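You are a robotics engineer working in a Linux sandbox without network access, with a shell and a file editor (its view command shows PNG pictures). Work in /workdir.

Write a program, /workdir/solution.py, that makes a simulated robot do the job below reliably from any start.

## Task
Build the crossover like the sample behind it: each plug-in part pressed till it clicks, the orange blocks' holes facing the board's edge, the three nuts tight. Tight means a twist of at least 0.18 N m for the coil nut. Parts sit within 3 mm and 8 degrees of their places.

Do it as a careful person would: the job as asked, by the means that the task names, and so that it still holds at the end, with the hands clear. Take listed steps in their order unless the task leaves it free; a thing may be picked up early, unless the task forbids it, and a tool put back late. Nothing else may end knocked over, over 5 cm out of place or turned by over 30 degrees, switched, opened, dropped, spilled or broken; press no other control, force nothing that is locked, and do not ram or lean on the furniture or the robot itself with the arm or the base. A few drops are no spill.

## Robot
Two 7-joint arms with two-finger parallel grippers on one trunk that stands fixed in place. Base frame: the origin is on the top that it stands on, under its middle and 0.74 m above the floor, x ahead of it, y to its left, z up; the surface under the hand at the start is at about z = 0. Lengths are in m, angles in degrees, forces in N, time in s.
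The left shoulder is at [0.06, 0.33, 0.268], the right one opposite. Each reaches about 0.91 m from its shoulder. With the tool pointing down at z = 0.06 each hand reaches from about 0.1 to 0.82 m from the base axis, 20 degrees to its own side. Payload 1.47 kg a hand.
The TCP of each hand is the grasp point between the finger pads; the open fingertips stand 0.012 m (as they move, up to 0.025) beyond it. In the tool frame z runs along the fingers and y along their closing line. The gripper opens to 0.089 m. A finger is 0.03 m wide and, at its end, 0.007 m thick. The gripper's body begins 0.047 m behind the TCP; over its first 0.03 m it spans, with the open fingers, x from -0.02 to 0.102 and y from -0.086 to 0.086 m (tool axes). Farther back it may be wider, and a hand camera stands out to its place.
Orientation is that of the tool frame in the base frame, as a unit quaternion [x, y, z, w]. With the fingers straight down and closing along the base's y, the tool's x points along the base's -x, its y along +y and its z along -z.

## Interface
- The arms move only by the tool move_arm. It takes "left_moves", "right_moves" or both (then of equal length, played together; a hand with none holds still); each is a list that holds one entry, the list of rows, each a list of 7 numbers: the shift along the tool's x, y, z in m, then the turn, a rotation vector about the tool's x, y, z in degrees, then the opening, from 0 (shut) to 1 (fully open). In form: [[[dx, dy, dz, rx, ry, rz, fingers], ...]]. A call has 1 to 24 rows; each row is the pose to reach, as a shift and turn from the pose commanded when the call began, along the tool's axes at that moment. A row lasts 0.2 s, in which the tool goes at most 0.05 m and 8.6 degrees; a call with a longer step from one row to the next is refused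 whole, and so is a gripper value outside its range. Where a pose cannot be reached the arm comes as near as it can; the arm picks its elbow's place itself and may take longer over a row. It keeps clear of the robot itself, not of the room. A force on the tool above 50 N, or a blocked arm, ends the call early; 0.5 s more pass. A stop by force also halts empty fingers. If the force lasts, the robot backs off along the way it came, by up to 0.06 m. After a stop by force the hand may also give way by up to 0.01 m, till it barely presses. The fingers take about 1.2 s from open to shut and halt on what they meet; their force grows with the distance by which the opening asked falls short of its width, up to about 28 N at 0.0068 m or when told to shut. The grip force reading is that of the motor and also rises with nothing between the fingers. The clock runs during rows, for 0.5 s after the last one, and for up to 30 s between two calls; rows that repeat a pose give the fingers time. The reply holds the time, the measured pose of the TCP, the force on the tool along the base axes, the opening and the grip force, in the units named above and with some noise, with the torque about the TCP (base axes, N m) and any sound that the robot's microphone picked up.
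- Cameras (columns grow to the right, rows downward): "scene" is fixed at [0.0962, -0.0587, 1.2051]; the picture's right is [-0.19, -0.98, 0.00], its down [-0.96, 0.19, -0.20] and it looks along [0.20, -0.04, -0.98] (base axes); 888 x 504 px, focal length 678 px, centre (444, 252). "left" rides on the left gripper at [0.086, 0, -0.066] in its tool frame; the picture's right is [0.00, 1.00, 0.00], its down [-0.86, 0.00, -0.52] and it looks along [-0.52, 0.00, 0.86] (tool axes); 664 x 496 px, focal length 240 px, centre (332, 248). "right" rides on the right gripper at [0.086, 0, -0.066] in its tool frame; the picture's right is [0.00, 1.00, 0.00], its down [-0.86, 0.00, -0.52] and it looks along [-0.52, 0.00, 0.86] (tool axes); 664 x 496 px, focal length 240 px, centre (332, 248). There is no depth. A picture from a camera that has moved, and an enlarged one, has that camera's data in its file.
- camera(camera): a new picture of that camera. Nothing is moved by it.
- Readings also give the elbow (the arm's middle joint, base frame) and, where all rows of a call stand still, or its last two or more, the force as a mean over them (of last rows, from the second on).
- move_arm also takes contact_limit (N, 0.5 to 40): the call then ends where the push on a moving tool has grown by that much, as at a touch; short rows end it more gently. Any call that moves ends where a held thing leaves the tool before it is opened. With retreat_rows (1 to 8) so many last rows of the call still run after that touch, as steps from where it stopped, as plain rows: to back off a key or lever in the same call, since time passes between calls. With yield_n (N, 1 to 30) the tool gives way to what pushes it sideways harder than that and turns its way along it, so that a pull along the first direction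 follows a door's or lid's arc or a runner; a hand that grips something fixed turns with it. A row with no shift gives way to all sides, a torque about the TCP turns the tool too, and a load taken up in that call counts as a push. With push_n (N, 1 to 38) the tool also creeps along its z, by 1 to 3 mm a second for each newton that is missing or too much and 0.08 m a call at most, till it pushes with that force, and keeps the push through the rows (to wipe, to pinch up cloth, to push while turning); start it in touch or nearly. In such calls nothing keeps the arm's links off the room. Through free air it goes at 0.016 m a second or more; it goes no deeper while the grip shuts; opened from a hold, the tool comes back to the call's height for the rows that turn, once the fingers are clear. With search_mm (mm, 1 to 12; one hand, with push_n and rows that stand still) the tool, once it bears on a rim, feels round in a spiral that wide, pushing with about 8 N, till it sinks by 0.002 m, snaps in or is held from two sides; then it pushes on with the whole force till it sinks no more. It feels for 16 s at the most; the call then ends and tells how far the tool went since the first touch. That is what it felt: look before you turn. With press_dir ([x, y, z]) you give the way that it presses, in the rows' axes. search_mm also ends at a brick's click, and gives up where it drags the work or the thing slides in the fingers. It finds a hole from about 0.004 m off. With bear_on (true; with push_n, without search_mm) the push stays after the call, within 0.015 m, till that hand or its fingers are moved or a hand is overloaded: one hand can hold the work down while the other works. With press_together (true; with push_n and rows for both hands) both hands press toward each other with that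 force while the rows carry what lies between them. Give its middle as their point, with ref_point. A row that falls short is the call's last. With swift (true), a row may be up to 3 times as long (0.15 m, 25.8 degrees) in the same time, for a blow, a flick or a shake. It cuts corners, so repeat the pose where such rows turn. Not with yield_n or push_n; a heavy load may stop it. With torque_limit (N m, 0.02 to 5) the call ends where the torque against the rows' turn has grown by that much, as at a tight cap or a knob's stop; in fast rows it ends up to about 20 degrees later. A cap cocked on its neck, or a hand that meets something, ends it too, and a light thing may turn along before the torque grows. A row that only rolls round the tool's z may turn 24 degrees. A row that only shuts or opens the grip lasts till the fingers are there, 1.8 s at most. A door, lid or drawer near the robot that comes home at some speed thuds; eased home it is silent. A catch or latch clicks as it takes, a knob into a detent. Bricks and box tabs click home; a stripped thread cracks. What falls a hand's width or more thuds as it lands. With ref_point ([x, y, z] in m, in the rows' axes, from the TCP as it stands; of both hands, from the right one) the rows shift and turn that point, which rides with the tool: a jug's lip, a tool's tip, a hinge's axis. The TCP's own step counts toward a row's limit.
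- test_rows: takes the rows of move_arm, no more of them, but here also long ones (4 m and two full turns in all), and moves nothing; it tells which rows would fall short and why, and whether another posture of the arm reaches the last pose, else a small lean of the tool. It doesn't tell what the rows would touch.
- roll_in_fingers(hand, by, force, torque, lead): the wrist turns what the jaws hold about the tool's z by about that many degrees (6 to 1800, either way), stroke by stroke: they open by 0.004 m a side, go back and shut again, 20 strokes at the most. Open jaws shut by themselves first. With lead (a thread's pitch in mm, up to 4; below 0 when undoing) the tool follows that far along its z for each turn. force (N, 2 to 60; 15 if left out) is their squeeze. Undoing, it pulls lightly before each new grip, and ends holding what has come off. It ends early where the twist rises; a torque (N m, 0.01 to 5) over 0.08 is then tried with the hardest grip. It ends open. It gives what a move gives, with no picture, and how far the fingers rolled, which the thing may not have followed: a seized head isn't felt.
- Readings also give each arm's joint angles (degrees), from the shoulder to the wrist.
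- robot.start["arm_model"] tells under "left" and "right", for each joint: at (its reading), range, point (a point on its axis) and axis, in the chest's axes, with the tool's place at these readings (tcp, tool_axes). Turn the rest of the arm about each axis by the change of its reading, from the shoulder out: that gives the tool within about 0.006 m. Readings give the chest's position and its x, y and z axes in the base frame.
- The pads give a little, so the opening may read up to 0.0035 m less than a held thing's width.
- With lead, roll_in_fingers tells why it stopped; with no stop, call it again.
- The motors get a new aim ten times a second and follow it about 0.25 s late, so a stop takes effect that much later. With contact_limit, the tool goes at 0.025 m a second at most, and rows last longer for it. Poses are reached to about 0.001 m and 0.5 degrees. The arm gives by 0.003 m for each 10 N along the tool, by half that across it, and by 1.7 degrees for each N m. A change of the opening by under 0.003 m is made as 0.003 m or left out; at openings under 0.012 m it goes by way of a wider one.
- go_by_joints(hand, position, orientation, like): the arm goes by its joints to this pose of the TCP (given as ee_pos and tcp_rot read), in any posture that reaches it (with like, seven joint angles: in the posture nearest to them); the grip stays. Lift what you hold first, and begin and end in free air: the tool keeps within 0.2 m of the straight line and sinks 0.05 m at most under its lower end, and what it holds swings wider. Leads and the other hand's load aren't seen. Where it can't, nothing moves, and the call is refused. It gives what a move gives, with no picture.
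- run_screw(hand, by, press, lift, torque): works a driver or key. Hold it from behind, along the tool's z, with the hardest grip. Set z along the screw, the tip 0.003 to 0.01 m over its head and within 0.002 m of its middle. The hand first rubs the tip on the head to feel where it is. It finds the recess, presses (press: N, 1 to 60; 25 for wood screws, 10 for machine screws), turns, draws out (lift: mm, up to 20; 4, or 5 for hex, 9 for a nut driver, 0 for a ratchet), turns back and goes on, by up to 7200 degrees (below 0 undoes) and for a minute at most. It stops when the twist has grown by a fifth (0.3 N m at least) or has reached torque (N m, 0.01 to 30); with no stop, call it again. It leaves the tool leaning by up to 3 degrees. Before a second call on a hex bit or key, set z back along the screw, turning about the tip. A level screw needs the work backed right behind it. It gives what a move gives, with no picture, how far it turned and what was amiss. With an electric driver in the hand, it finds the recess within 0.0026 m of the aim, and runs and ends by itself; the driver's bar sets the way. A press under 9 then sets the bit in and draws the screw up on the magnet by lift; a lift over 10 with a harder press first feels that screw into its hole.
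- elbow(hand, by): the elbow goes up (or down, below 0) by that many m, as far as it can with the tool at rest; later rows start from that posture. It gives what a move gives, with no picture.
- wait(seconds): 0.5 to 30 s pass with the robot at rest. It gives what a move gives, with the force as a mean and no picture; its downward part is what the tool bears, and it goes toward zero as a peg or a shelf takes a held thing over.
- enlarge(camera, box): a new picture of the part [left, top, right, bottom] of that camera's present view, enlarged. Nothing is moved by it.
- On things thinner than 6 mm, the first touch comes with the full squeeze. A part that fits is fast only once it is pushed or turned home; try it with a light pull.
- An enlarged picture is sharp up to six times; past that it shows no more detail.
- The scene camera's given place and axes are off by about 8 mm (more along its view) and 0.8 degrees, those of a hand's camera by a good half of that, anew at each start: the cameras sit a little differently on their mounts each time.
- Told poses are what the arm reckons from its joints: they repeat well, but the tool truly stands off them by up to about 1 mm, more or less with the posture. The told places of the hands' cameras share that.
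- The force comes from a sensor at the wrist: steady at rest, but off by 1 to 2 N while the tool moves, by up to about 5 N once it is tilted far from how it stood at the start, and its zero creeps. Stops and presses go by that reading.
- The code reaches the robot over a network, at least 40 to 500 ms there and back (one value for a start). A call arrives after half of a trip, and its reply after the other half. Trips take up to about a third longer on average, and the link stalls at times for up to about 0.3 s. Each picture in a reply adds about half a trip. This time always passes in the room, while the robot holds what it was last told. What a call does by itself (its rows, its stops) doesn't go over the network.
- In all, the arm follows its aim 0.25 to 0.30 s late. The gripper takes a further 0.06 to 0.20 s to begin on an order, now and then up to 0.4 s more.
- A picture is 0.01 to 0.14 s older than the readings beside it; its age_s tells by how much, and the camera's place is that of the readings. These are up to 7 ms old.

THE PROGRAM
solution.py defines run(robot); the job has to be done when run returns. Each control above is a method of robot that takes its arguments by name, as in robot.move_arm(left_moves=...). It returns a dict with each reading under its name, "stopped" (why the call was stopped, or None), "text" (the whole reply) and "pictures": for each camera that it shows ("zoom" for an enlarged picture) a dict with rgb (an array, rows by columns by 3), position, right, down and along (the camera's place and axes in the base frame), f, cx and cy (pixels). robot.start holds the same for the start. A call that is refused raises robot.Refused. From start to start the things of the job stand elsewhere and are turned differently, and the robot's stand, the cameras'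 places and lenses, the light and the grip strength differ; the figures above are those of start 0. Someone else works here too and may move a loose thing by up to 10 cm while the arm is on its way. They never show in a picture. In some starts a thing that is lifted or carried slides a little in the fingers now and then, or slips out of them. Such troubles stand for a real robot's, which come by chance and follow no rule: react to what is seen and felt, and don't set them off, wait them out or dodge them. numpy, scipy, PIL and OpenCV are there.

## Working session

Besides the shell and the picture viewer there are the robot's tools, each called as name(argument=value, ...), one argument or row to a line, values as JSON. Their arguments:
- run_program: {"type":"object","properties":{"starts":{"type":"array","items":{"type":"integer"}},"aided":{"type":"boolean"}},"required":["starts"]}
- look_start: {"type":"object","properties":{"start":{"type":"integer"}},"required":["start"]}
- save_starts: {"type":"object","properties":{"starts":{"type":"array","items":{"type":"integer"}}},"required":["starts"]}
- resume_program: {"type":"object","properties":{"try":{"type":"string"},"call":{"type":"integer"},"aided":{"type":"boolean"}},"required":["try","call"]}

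Start 0 reads:
clock: 0.0
left_ee_pos: [0.3823, 0.0828, 0.3353]
left_tcp_rot: [0.001, 1.0, 0.0, 0.0]
left_contact_force: [0.0, 0.0, 0.0]
left_torque: [0.0, 0.0, 0.0]
left_grip_width: 0.0889
left_gripper_force: 0.1
left_joint angles: [37.1, -14.1, 0.3, 114.1, 0.1, 80.1, -142.7]
left_elbow: [0.044, 0.342, 0.565]
right_ee_pos: [0.4065, -0.2781, 0.3466]
right_tcp_rot: [0.001, 1.0, -0.001, 0.0]
right_contact_force: [0.0, 0.0, 0.0]
right_torque: [0.0, 0.0, 0.0]
right_grip_width: 0.0889
right_gripper_force: 0.1
right_joint angles: [78.6, -43.7, -46.3, 119.3, -30.1, 93.7, -140.4]
right_elbow: [0.0622, -0.5101, 0.505]
chest position: [0.0002, -0.0, 0.2682]
chest axes: [[1.0, -0.0002, 0.0], [0.0002, 1.0, 0.0], [0.0, 0.0, 1.0]]
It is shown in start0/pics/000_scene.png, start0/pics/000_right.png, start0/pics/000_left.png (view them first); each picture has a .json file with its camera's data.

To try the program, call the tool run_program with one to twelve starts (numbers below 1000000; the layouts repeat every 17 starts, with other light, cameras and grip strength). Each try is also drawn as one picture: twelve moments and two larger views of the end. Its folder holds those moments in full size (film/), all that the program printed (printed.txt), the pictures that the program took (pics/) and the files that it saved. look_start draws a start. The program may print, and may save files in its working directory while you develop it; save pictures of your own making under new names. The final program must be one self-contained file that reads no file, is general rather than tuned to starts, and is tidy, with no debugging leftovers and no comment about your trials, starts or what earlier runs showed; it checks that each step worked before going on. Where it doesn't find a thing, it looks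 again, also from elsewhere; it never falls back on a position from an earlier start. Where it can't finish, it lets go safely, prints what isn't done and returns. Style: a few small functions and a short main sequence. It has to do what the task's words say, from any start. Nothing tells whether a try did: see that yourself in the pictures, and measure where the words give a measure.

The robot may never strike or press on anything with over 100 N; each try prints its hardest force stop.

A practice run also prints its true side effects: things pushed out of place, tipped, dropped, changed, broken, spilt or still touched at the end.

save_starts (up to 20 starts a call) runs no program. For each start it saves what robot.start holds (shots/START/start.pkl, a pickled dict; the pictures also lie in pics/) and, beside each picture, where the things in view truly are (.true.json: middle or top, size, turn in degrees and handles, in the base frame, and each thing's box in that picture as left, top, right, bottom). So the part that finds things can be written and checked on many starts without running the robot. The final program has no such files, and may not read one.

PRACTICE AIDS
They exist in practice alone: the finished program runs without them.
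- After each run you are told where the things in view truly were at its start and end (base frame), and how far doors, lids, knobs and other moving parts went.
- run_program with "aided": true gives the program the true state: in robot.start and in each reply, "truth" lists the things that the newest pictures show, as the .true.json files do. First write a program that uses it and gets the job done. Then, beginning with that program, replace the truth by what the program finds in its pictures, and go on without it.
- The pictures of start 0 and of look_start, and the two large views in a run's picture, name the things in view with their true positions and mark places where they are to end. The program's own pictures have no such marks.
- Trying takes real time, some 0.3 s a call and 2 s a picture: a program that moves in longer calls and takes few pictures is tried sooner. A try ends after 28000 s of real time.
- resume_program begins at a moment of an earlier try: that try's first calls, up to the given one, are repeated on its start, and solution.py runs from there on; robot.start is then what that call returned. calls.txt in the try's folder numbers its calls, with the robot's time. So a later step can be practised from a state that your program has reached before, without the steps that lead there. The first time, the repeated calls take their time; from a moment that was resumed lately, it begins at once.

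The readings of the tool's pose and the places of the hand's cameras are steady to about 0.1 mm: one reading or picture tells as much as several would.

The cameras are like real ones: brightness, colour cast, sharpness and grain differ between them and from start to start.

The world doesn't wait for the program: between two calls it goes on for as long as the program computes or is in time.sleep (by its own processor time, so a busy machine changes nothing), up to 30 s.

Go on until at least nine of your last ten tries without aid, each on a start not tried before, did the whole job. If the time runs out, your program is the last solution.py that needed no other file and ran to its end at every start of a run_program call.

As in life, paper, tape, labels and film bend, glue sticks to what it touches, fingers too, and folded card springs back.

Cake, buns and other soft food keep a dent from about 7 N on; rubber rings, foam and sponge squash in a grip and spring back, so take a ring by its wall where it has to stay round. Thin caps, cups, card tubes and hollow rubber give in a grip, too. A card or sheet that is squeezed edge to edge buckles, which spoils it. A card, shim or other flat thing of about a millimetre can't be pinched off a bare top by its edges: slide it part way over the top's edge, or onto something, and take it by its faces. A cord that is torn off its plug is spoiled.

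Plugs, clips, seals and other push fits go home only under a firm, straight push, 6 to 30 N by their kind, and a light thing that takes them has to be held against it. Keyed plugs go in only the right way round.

```bash
cd /workdir; ls -laR . | head -50; cat start0/pics/*.json; nproc; free -g; python3 -c "import cv2, scipy, numpy; print(cv2.__version__, scipy.__version__, numpy.__version__)"; pip list 2>/dev/null
```

```text
.:
total 16
drwxr-xr-x  4 agent agent 4096 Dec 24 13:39 .
drwxr-xr-x 22 root  root  4096 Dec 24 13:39 ..
drwxr-xr-x  2 agent agent 4096 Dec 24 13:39 pics
drwxr-xr-x  3 agent agent 4096 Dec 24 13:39 start0

./pics:
total 8
drwxr-xr-x 2 agent agent 4096 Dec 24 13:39 .
drwxr-xr-x 4 agent agent 4096 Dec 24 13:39 ..

./start0:
total 12
drwxr-xr-x 3 agent agent 4096 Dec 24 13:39 .
drwxr-xr-x 4 agent agent 4096 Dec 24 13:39 ..
drwxr-xr-x 2 agent agent 4096 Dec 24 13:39 pics

./start0/pics:
total 1424
drwxr-xr-x 2 agent agent   4096 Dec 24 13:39 .
drwxr-xr-x 3 agent agent   4096 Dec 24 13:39 ..
-rw-r--r-- 1 agent agent    194 Jan  1  1970 000_left.json
-rw-r--r-- 1 agent agent 470430 Jan  1  1970 000_left.png
-rw-r--r-- 1 agent agent    197 Jan  1  1970 000_right.json
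-rw-r--r-- 1 agent agent 391042 Jan  1  1970 000_right.png
-rw-r--r-- 1 agent agent    200 Jan  1  1970 000_scene.json
-rw-r--r-- 1 agent agent 570213 Jan  1  1970 000_scene.png
{"position": [0.297, 0.0829, 0.4002], "right": [0.0015, 1.0, 0.0004], "down": [0.8553, -0.0015, 0.5183], "along": [0.5183, -0.0003, -0.8553], "f": 239.7, "cx": 332.0, "cy": 248.0, "age_s": 0.03}{"position": [0.3193, -0.2772, 0.4126], "right": [0.0027, 1.0, -0.0012], "down": [0.855, -0.0016, 0.5187], "along": [0.5187, -0.0024, -0.8549], "f": 239.7, "cx": 332.0, "cy": 248.0, "age_s": 0.026}{"position": [0.0962, -0.0587, 1.2051], "right": [-0.1935, -0.9811, 0.0], "down": [-0.9603, 0.1894, -0.2049], "along": [0.2011, -0.0397, -0.9788], "f": 677.7, "cx": 444.0, "cy": 252.0, "age_s": 0.079}2
               total        used        free      shared  buff/cache   available
Mem:               3           0           3           0           0           3
Swap:              0           0           0
4.12.0 1.16.1 2.3.5
```

View /workdir/start0/pics/000_scene.png

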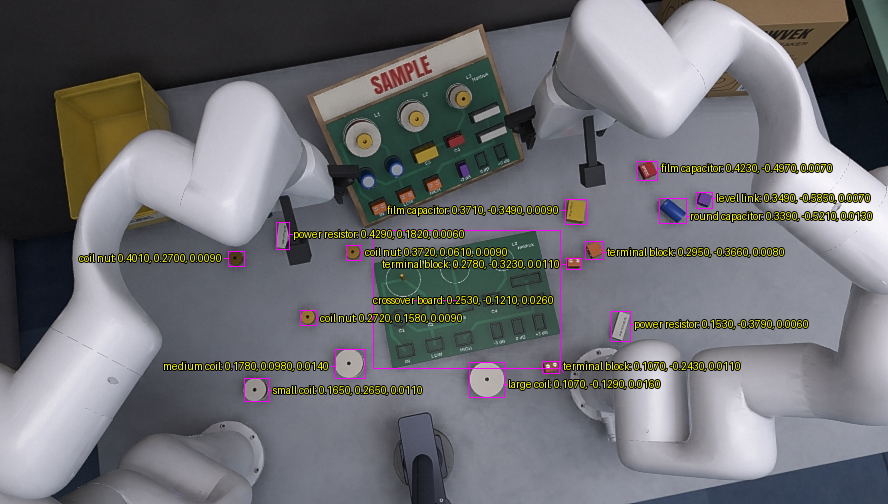

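View /workdir/start0/pics/000_right.png

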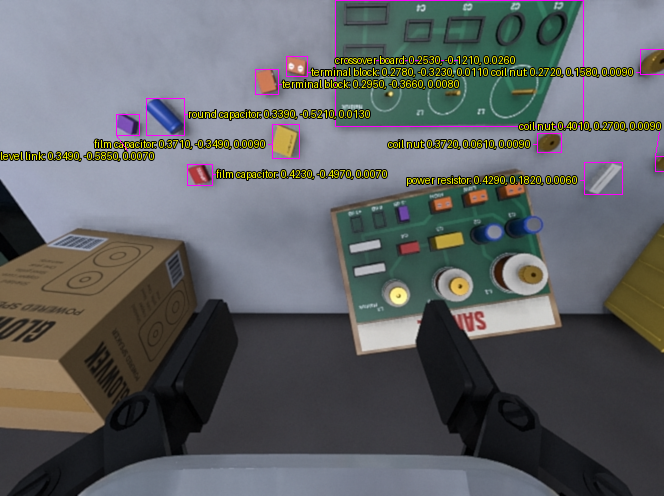

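View /workdir/start0/pics/000_left.png

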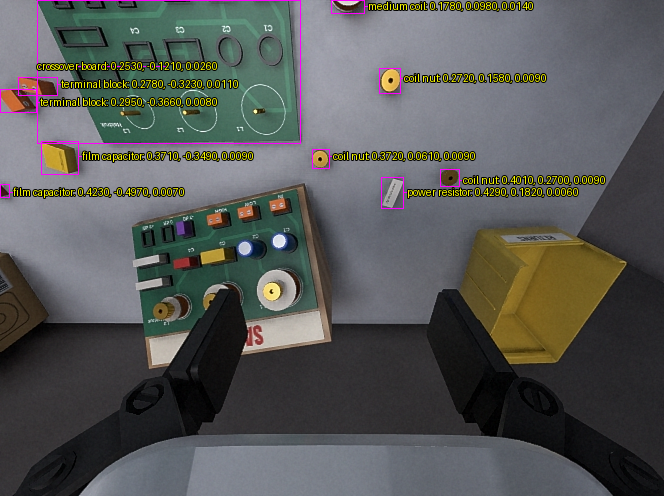

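save_starts(
  starts=[0,1,2,3,4,5,6,7,8,9,10,11,12,13,14,15,16],
)

```text
shots/0: start.pkl, pics/000_scene.true.json, pics/000_right.true.json, pics/000_left.true.json
shots/1: start.pkl, pics/000_scene.true.json, pics/000_right.true.json, pics/000_left.true.json
shots/2: start.pkl, pics/000_scene.true.json, pics/000_right.true.json, pics/000_left.true.json
shots/3: start.pkl, pics/000_scene.true.json, pics/000_right.true.json, pics/000_left.true.json
shots/4: start.pkl, pics/000_scene.true.json, pics/000_right.true.json, pics/000_left.true.json
shots/5: start.pkl, pics/000_scene.true.json, pics/000_right.true.json, pics/000_left.true.json
shots/6: start.pkl, pics/000_scene.true.json, pics/000_right.true.json, pics/000_left.true.json
shots/7: start.pkl, pics/000_scene.true.json, pics/000_right.true.json, pics/000_left.true.json
shots/8: start.pkl, pics/000_scene.true.json, pics/000_right.true.json, pics/000_left.true.json
shots/9: start.pkl, pics/000_scene.true.json, pics/000_right.true.json, pics/000_left.true.json
shots/10: start.pkl, pics/000_scene.true.json, pics/000_right.true.json, pics/000_left.true.json
shots/11: start.pkl, pics/000_scene.true.json, pics/000_right.true.json, pics/000_left.true.json
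shots/12: start.pkl, pics/000_scene.true.json, pics/000_right.true.json, pics/000_left.true.json
shots/13: start.pkl, pics/000_scene.true.json, pics/000_right.true.json, pics/000_left.true.json
shots/14: start.pkl, pics/000_scene.true.json, pics/000_right.true.json, pics/000_left.true.json
shots/15: start.pkl, pics/000_scene.true.json, pics/000_right.true.json, pics/000_left.true.json
shots/16: start.pkl, pics/000_scene.true.json, pics/000_right.true.json, pics/000_left.true.json
```

look_start(
  start=1,
)

```text
clock: 0.0
left_ee_pos: [0.4928, -0.0041, 0.2554]
left_tcp_rot: [0.0, 1.0, 0.0, 0.0]
left_contact_force: [0.0, 0.0, 0.0]
left_torque: [0.0, 0.0, 0.0]
left_grip_width: 0.0888
left_gripper_force: 0.0
left_joint angles: [20.5, 14.7, 19.6, 95.0, -5.1, 71.2, -138.9]
left_elbow: [0.1681, 0.2708, 0.5389]
right_ee_pos: [0.4569, -0.4465, 0.2769]
right_tcp_rot: [0.0, 1.0, 0.0, 0.0]
right_contact_force: [0.0, 0.0, 0.0]
right_torque: [0.0, 0.0, 0.0]
right_grip_width: 0.0888
right_gripper_force: 0.1
right_joint angles: [-66.5, -17.9, 44.5, 121.5, 13.1, 71.9, 152.4]
right_elbow: [0.072, -0.2651, 0.5578]
chest position: [0.0001, -0.0001, 0.268]
chest axes: [[1.0, -0.0002, 0.0], [0.0002, 1.0, 0.0], [0.0, 0.0, 1.0]]
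pictures: runs/002_start1/pics/000_scene.png, runs/002_start1/pics/000_right.png, runs/002_start1/pics/000_left.png
```

```bash
cd /workdir; ls -R shots/0 runs; cat shots/0/pics/000_scene.true.json; python3 -c "
import pickle
d=pickle.load(open('shots/0/start.pkl','rb'))
for k,v in d.items():
    if k=='pictures':
        for c,p in v.items(): print(c,{a:(b if a!='rgb' else b.shape) for a,b in p.items()})
    else: print(k,repr(v))
"
```

```text
runs:
002_start1

runs/002_start1:
pics

runs/002_start1/pics:
000_left.json
000_left.png
000_right.json
000_right.png
000_scene.json
000_scene.png

shots/0:
pics
start.pkl

shots/0/pics:
000_left.json
000_left.png
000_left.true.json
000_right.json
000_right.png
000_right.true.json
000_scene.json
000_scene.png
000_scene.true.json
{"time_s": 0.0, "things": [{"name": "crossover board", "centre": [0.253, -0.121, 0.026], "size": [0.3, 0.19, 0.052], "yaw": -89.0, "tilt": 0, "foot_top_z": [0.0, 0.052], "box": [373, 230, 560, 368]}, {"name": "large coil", "centre": [0.107, -0.129, 0.016], "size": [0.058, 0.058, 0.032], "yaw": -177.0, "tilt": 0, "foot_top_z": [0.0, 0.032], "box": [469, 362, 504, 397]}, {"name": "medium coil", "centre": [0.178, 0.098, 0.014], "size": [0.048, 0.048, 0.027], "yaw": 33.0, "tilt": 0, "foot_top_z": [0.0, 0.027], "box": [335, 349, 365, 378]}, {"name": "small coil", "centre": [0.165, 0.265, 0.011], "size": [0.038, 0.038, 0.022], "yaw": 178.0, "tilt": 0, "foot_top_z": [0.0, 0.022], "box": [244, 378, 269, 401]}, {"name": "coil nut", "centre": [0.372, 0.061, 0.009], "size": [0.026, 0.026, 0.017], "yaw": -75.0, "tilt": 0, "foot_top_z": [0.0, 0.017], "box": [346, 245, 361, 260]}, {"name": "coil nut", "centre": [0.272, 0.158, 0.009], "size": [0.026, 0.026, 0.017], "yaw": -109.0, "tilt": 0, "foot_top_z": [0.0, 0.017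], "box": [300, 310, 316, 325]}, {"name": "coil nut", "centre": [0.401, 0.27, 0.009], "size": [0.026, 0.026, 0.017], "yaw": -167.0, "tilt": 0, "foot_top_z": [0.0, 0.017], "box": [228, 251, 244, 266]}, {"name": "round capacitor", "centre": [0.339, -0.521, 0.013], "size": [0.025, 0.025, 0.042], "yaw": 37.0, "tilt": 90, "foot_top_z": [0.0, 0.025], "box": [659, 198, 686, 223]}, {"name": "film capacitor", "centre": [0.371, -0.349, 0.009], "size": [0.038, 0.018, 0.031], "yaw": 159.0, "tilt": 90, "foot_top_z": [0.0, 0.018], "box": [565, 199, 586, 224]}, {"name": "film capacitor", "centre": [0.423, -0.497, 0.007], "size": [0.027, 0.014, 0.025], "yaw": -168.0, "tilt": 90, "foot_top_z": [0.0, 0.014], "box": [637, 161, 657, 180]}, {"name": "power resistor", "centre": [0.153, -0.379, 0.006], "size": [0.048, 0.012, 0.019], "yaw": -31.0, "tilt": 90, "foot_top_z": [0.0, 0.012], "box": [611, 311, 630, 341]}, {"name": "power resistor", "centre": [0.429, 0.182, 0.006], "size": [0.048, 0.012, 0.019], "yaw": -16.0, "tilt": 90, "foot_top_z": [0.0, 0.012], "box": [276, 222, 289, 249]}, {"name": "terminal block", "centre": [0.107, -0.243, 0.011], "size": [0.024, 0.016, 0.022], "yaw": -88.0, "tilt": 0, "foot_top_z": [0.0, 0.022], "box": [542, 361, 559, 373]}, {"name": "terminal block", "centre": [0.278, -0.323, 0.011], "size": [0.024, 0.016, 0.022], "yaw": -101.0, "tilt": 0, "foot_top_z": [0.0, 0.022], "box": [566, 258, 581, 269]}, {"name": "terminal block", "centre": [0.295, -0.366, 0.008], "size": [0.024, 0.016, 0.022], "yaw": -167.0, "tilt": 90, "foot_top_z": [0.0, 0.016], "box": [585, 241, 603, 259]}, {"name": "level link", "centre": [0.349, -0.585, 0.007], "size": [0.013, 0.021, 0.021], "yaw": -33.0, "tilt": 90, "foot_top_z": [0.0, 0.013], "box": [696, 192, 712, 208]}]}stopped None
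text 'clock: 0.0\nleft_ee_pos: [0.3823, 0.0828, 0.3353]\nleft_tcp_rot: [0.001, 1.0, 0.0, 0.0]\nleft_contact_force: [0.0, 0.0, 0.0]\nleft_torque: [0.0, 0.0, 0.0]\nleft_grip_width: 0.0889\nleft_gripper_force: 0.1\nleft_joint angles: [37.1, -14.1, 0.3, 114.1, 0.1, 80.1, -142.7]\nleft_elbow: [0.044, 0.342, 0.565]\nright_ee_pos: [0.4065, -0.2781, 0.3466]\nright_tcp_rot: [0.001, 1.0, -0.001, 0.0]\nright_contact_force: [0.0, 0.0, 0.0]\nright_torque: [0.0, 0.0, 0.0]\nright_grip_width: 0.0889\nright_gripper_force: 0.1\nright_joint angles: [78.6, -43.7, -46.3, 119.3, -30.1, 93.7, -140.4]\nright_elbow: [0.0622, -0.5101, 0.505]\nchest position: [0.0002, -0.0, 0.2682]\nchest axes: [[1.0, -0.0002, 0.0], [0.0002, 1.0, 0.0], [0.0, 0.0, 1.0]]'
clock 0.0
left_ee_pos [0.3823, 0.0828, 0.3353]
left_tcp_rot [0.001, 1.0, 0.0, 0.0]
left_contact_force [0.0, 0.0, 0.0]
left_torque [0.0, 0.0, 0.0]
left_grip_width 0.0889
left_gripper_force 0.1
left_joint angles [37.1, -14.1, 0.3, 114.1, 0.1, 80.1, -142.7]
left_elbow [0.044, 0.342, 0.565]
right_ee_pos [0.4065, -0.2781, 0.3466]
right_tcp_rot [0.001, 1.0, -0.001, 0.0]
right_contact_force [0.0, 0.0, 0.0]
right_torque [0.0, 0.0, 0.0]
right_grip_width 0.0889
right_gripper_force 0.1
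right_joint angles [78.6, -43.7, -46.3, 119.3, -30.1, 93.7, -140.4]
right_elbow [0.0622, -0.5101, 0.505]
chest position [0.0002, -0.0, 0.2682]
chest axes [[1.0, -0.0002, 0.0], [0.0002, 1.0, 0.0], [0.0, 0.0, 1.0]]
scene {'position': array([ 0.0962, -0.0587,  1.2051]), 'right': array([-0.1935, -0.9811,  0.    ]), 'down': array([-0.9603,  0.1894, -0.2049]), 'along': array([ 0.2011, -0.0397, -0.9788]), 'f': 677.7, 'cx': 444.0, 'cy': 252.0, 'age_s': 0.079, 'rgb': (504, 888, 3)}
right {'position': array([ 0.3193, -0.2772,  0.4126]), 'right': array([ 0.0027,  1.    , -0.0012]), 'down': array([ 0.855 , -0.0016,  0.5187]), 'along': array([ 0.5187, -0.0024, -0.8549]), 'f': 239.7, 'cx': 332.0, 'cy': 248.0, 'age_s': 0.026, 'rgb': (496, 664, 3)}
left {'position': array([0.297 , 0.0829, 0.4002]), 'right': array([1.5e-03, 1.0e+00, 4.0e-04]), 'down': array([ 0.8553, -0.0015,  0.5183]), 'along': array([ 5.183e-01, -3.000e-04, -8.553e-01]), 'f': 239.7, 'cx': 332.0, 'cy': 248.0, 'age_s': 0.03, 'rgb': (496, 664, 3)}
arm_model {'left': {'at': [37.14, -14.09, 0.28, 114.05, 0.09, 80.08, -142.67], 'range': [[-175.0, 175.0], [-116.0, 118.0], [-175.0, 175.0], [-3.0, 181.0], [-175.0, 175.0], [-95.0, 178.0], [-175.0, 175.0]], 'point': [[0.06, 0.33, 0.0], [0.06, 0.33, 0.0], [0.0031, 0.3731, 0.2842], [0.0436, 0.3421, 0.297], [0.3222, 0.129, 0.3141], [0.3222, 0.129, 0.3141], [0.3825, 0.0829, 0.217]], 'axis': [[0.0, 0.0, -1.0], [0.6037, 0.7972, 0.0], [0.194, -0.1469, -0.9699], [0.6075, 0.7943, 0.0012], [-0.7824, 0.5982, 0.173], [0.6073, 0.7945, -0.0004], [0.0009, -0.0002, 1.0]], 'slides': [False, False, False, False, False, False, False], 'tcp': [0.3823, 0.0829, 0.0672], 'tool_axes': [[-1.0, 0.0012, 0.0009], [0.0012, 1.0, 0.0002], [-0.0009, 0.0002, -1.0]]}, 'right': {'at': [78.65, -43.73, -46.31, 119.27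, -30.12, 93.69, -140.44], 'range': [[-175.0, 175.0], [-116.0, 118.0], [-175.0, 175.0], [-3.0, 181.0], [-175.0, 175.0], [-95.0, 178.0], [-175.0, 175.0]], 'point': [[0.06, -0.33, 0.0], [0.06, -0.33, 0.0], [0.0201, -0.5286, 0.2118], [0.0625, -0.5104, 0.2368], [0.3479, -0.3259, 0.3254], [0.3479, -0.3259, 0.3254], [0.4065, -0.2777, 0.2283]], 'axis': [[0.0, 0.0, 1.0], [-0.9804, 0.1969, 0.0], [-0.1361, -0.6777, 0.7226], [-0.5743, 0.6483, 0.4999], [0.7707, 0.634, 0.0632], [-0.6353, 0.7723, -0.0011], [-0.0003, -0.0016, -1.0]], 'slides': [False, False, False, False, False, False, False], 'tcp': [0.4065, -0.278, 0.0785], 'tool_axes': [[-1.0, 0.0022, 0.0002], [0.0022, 1.0, -0.0016], [-0.0003, -0.0016, -1.0]]}}
```

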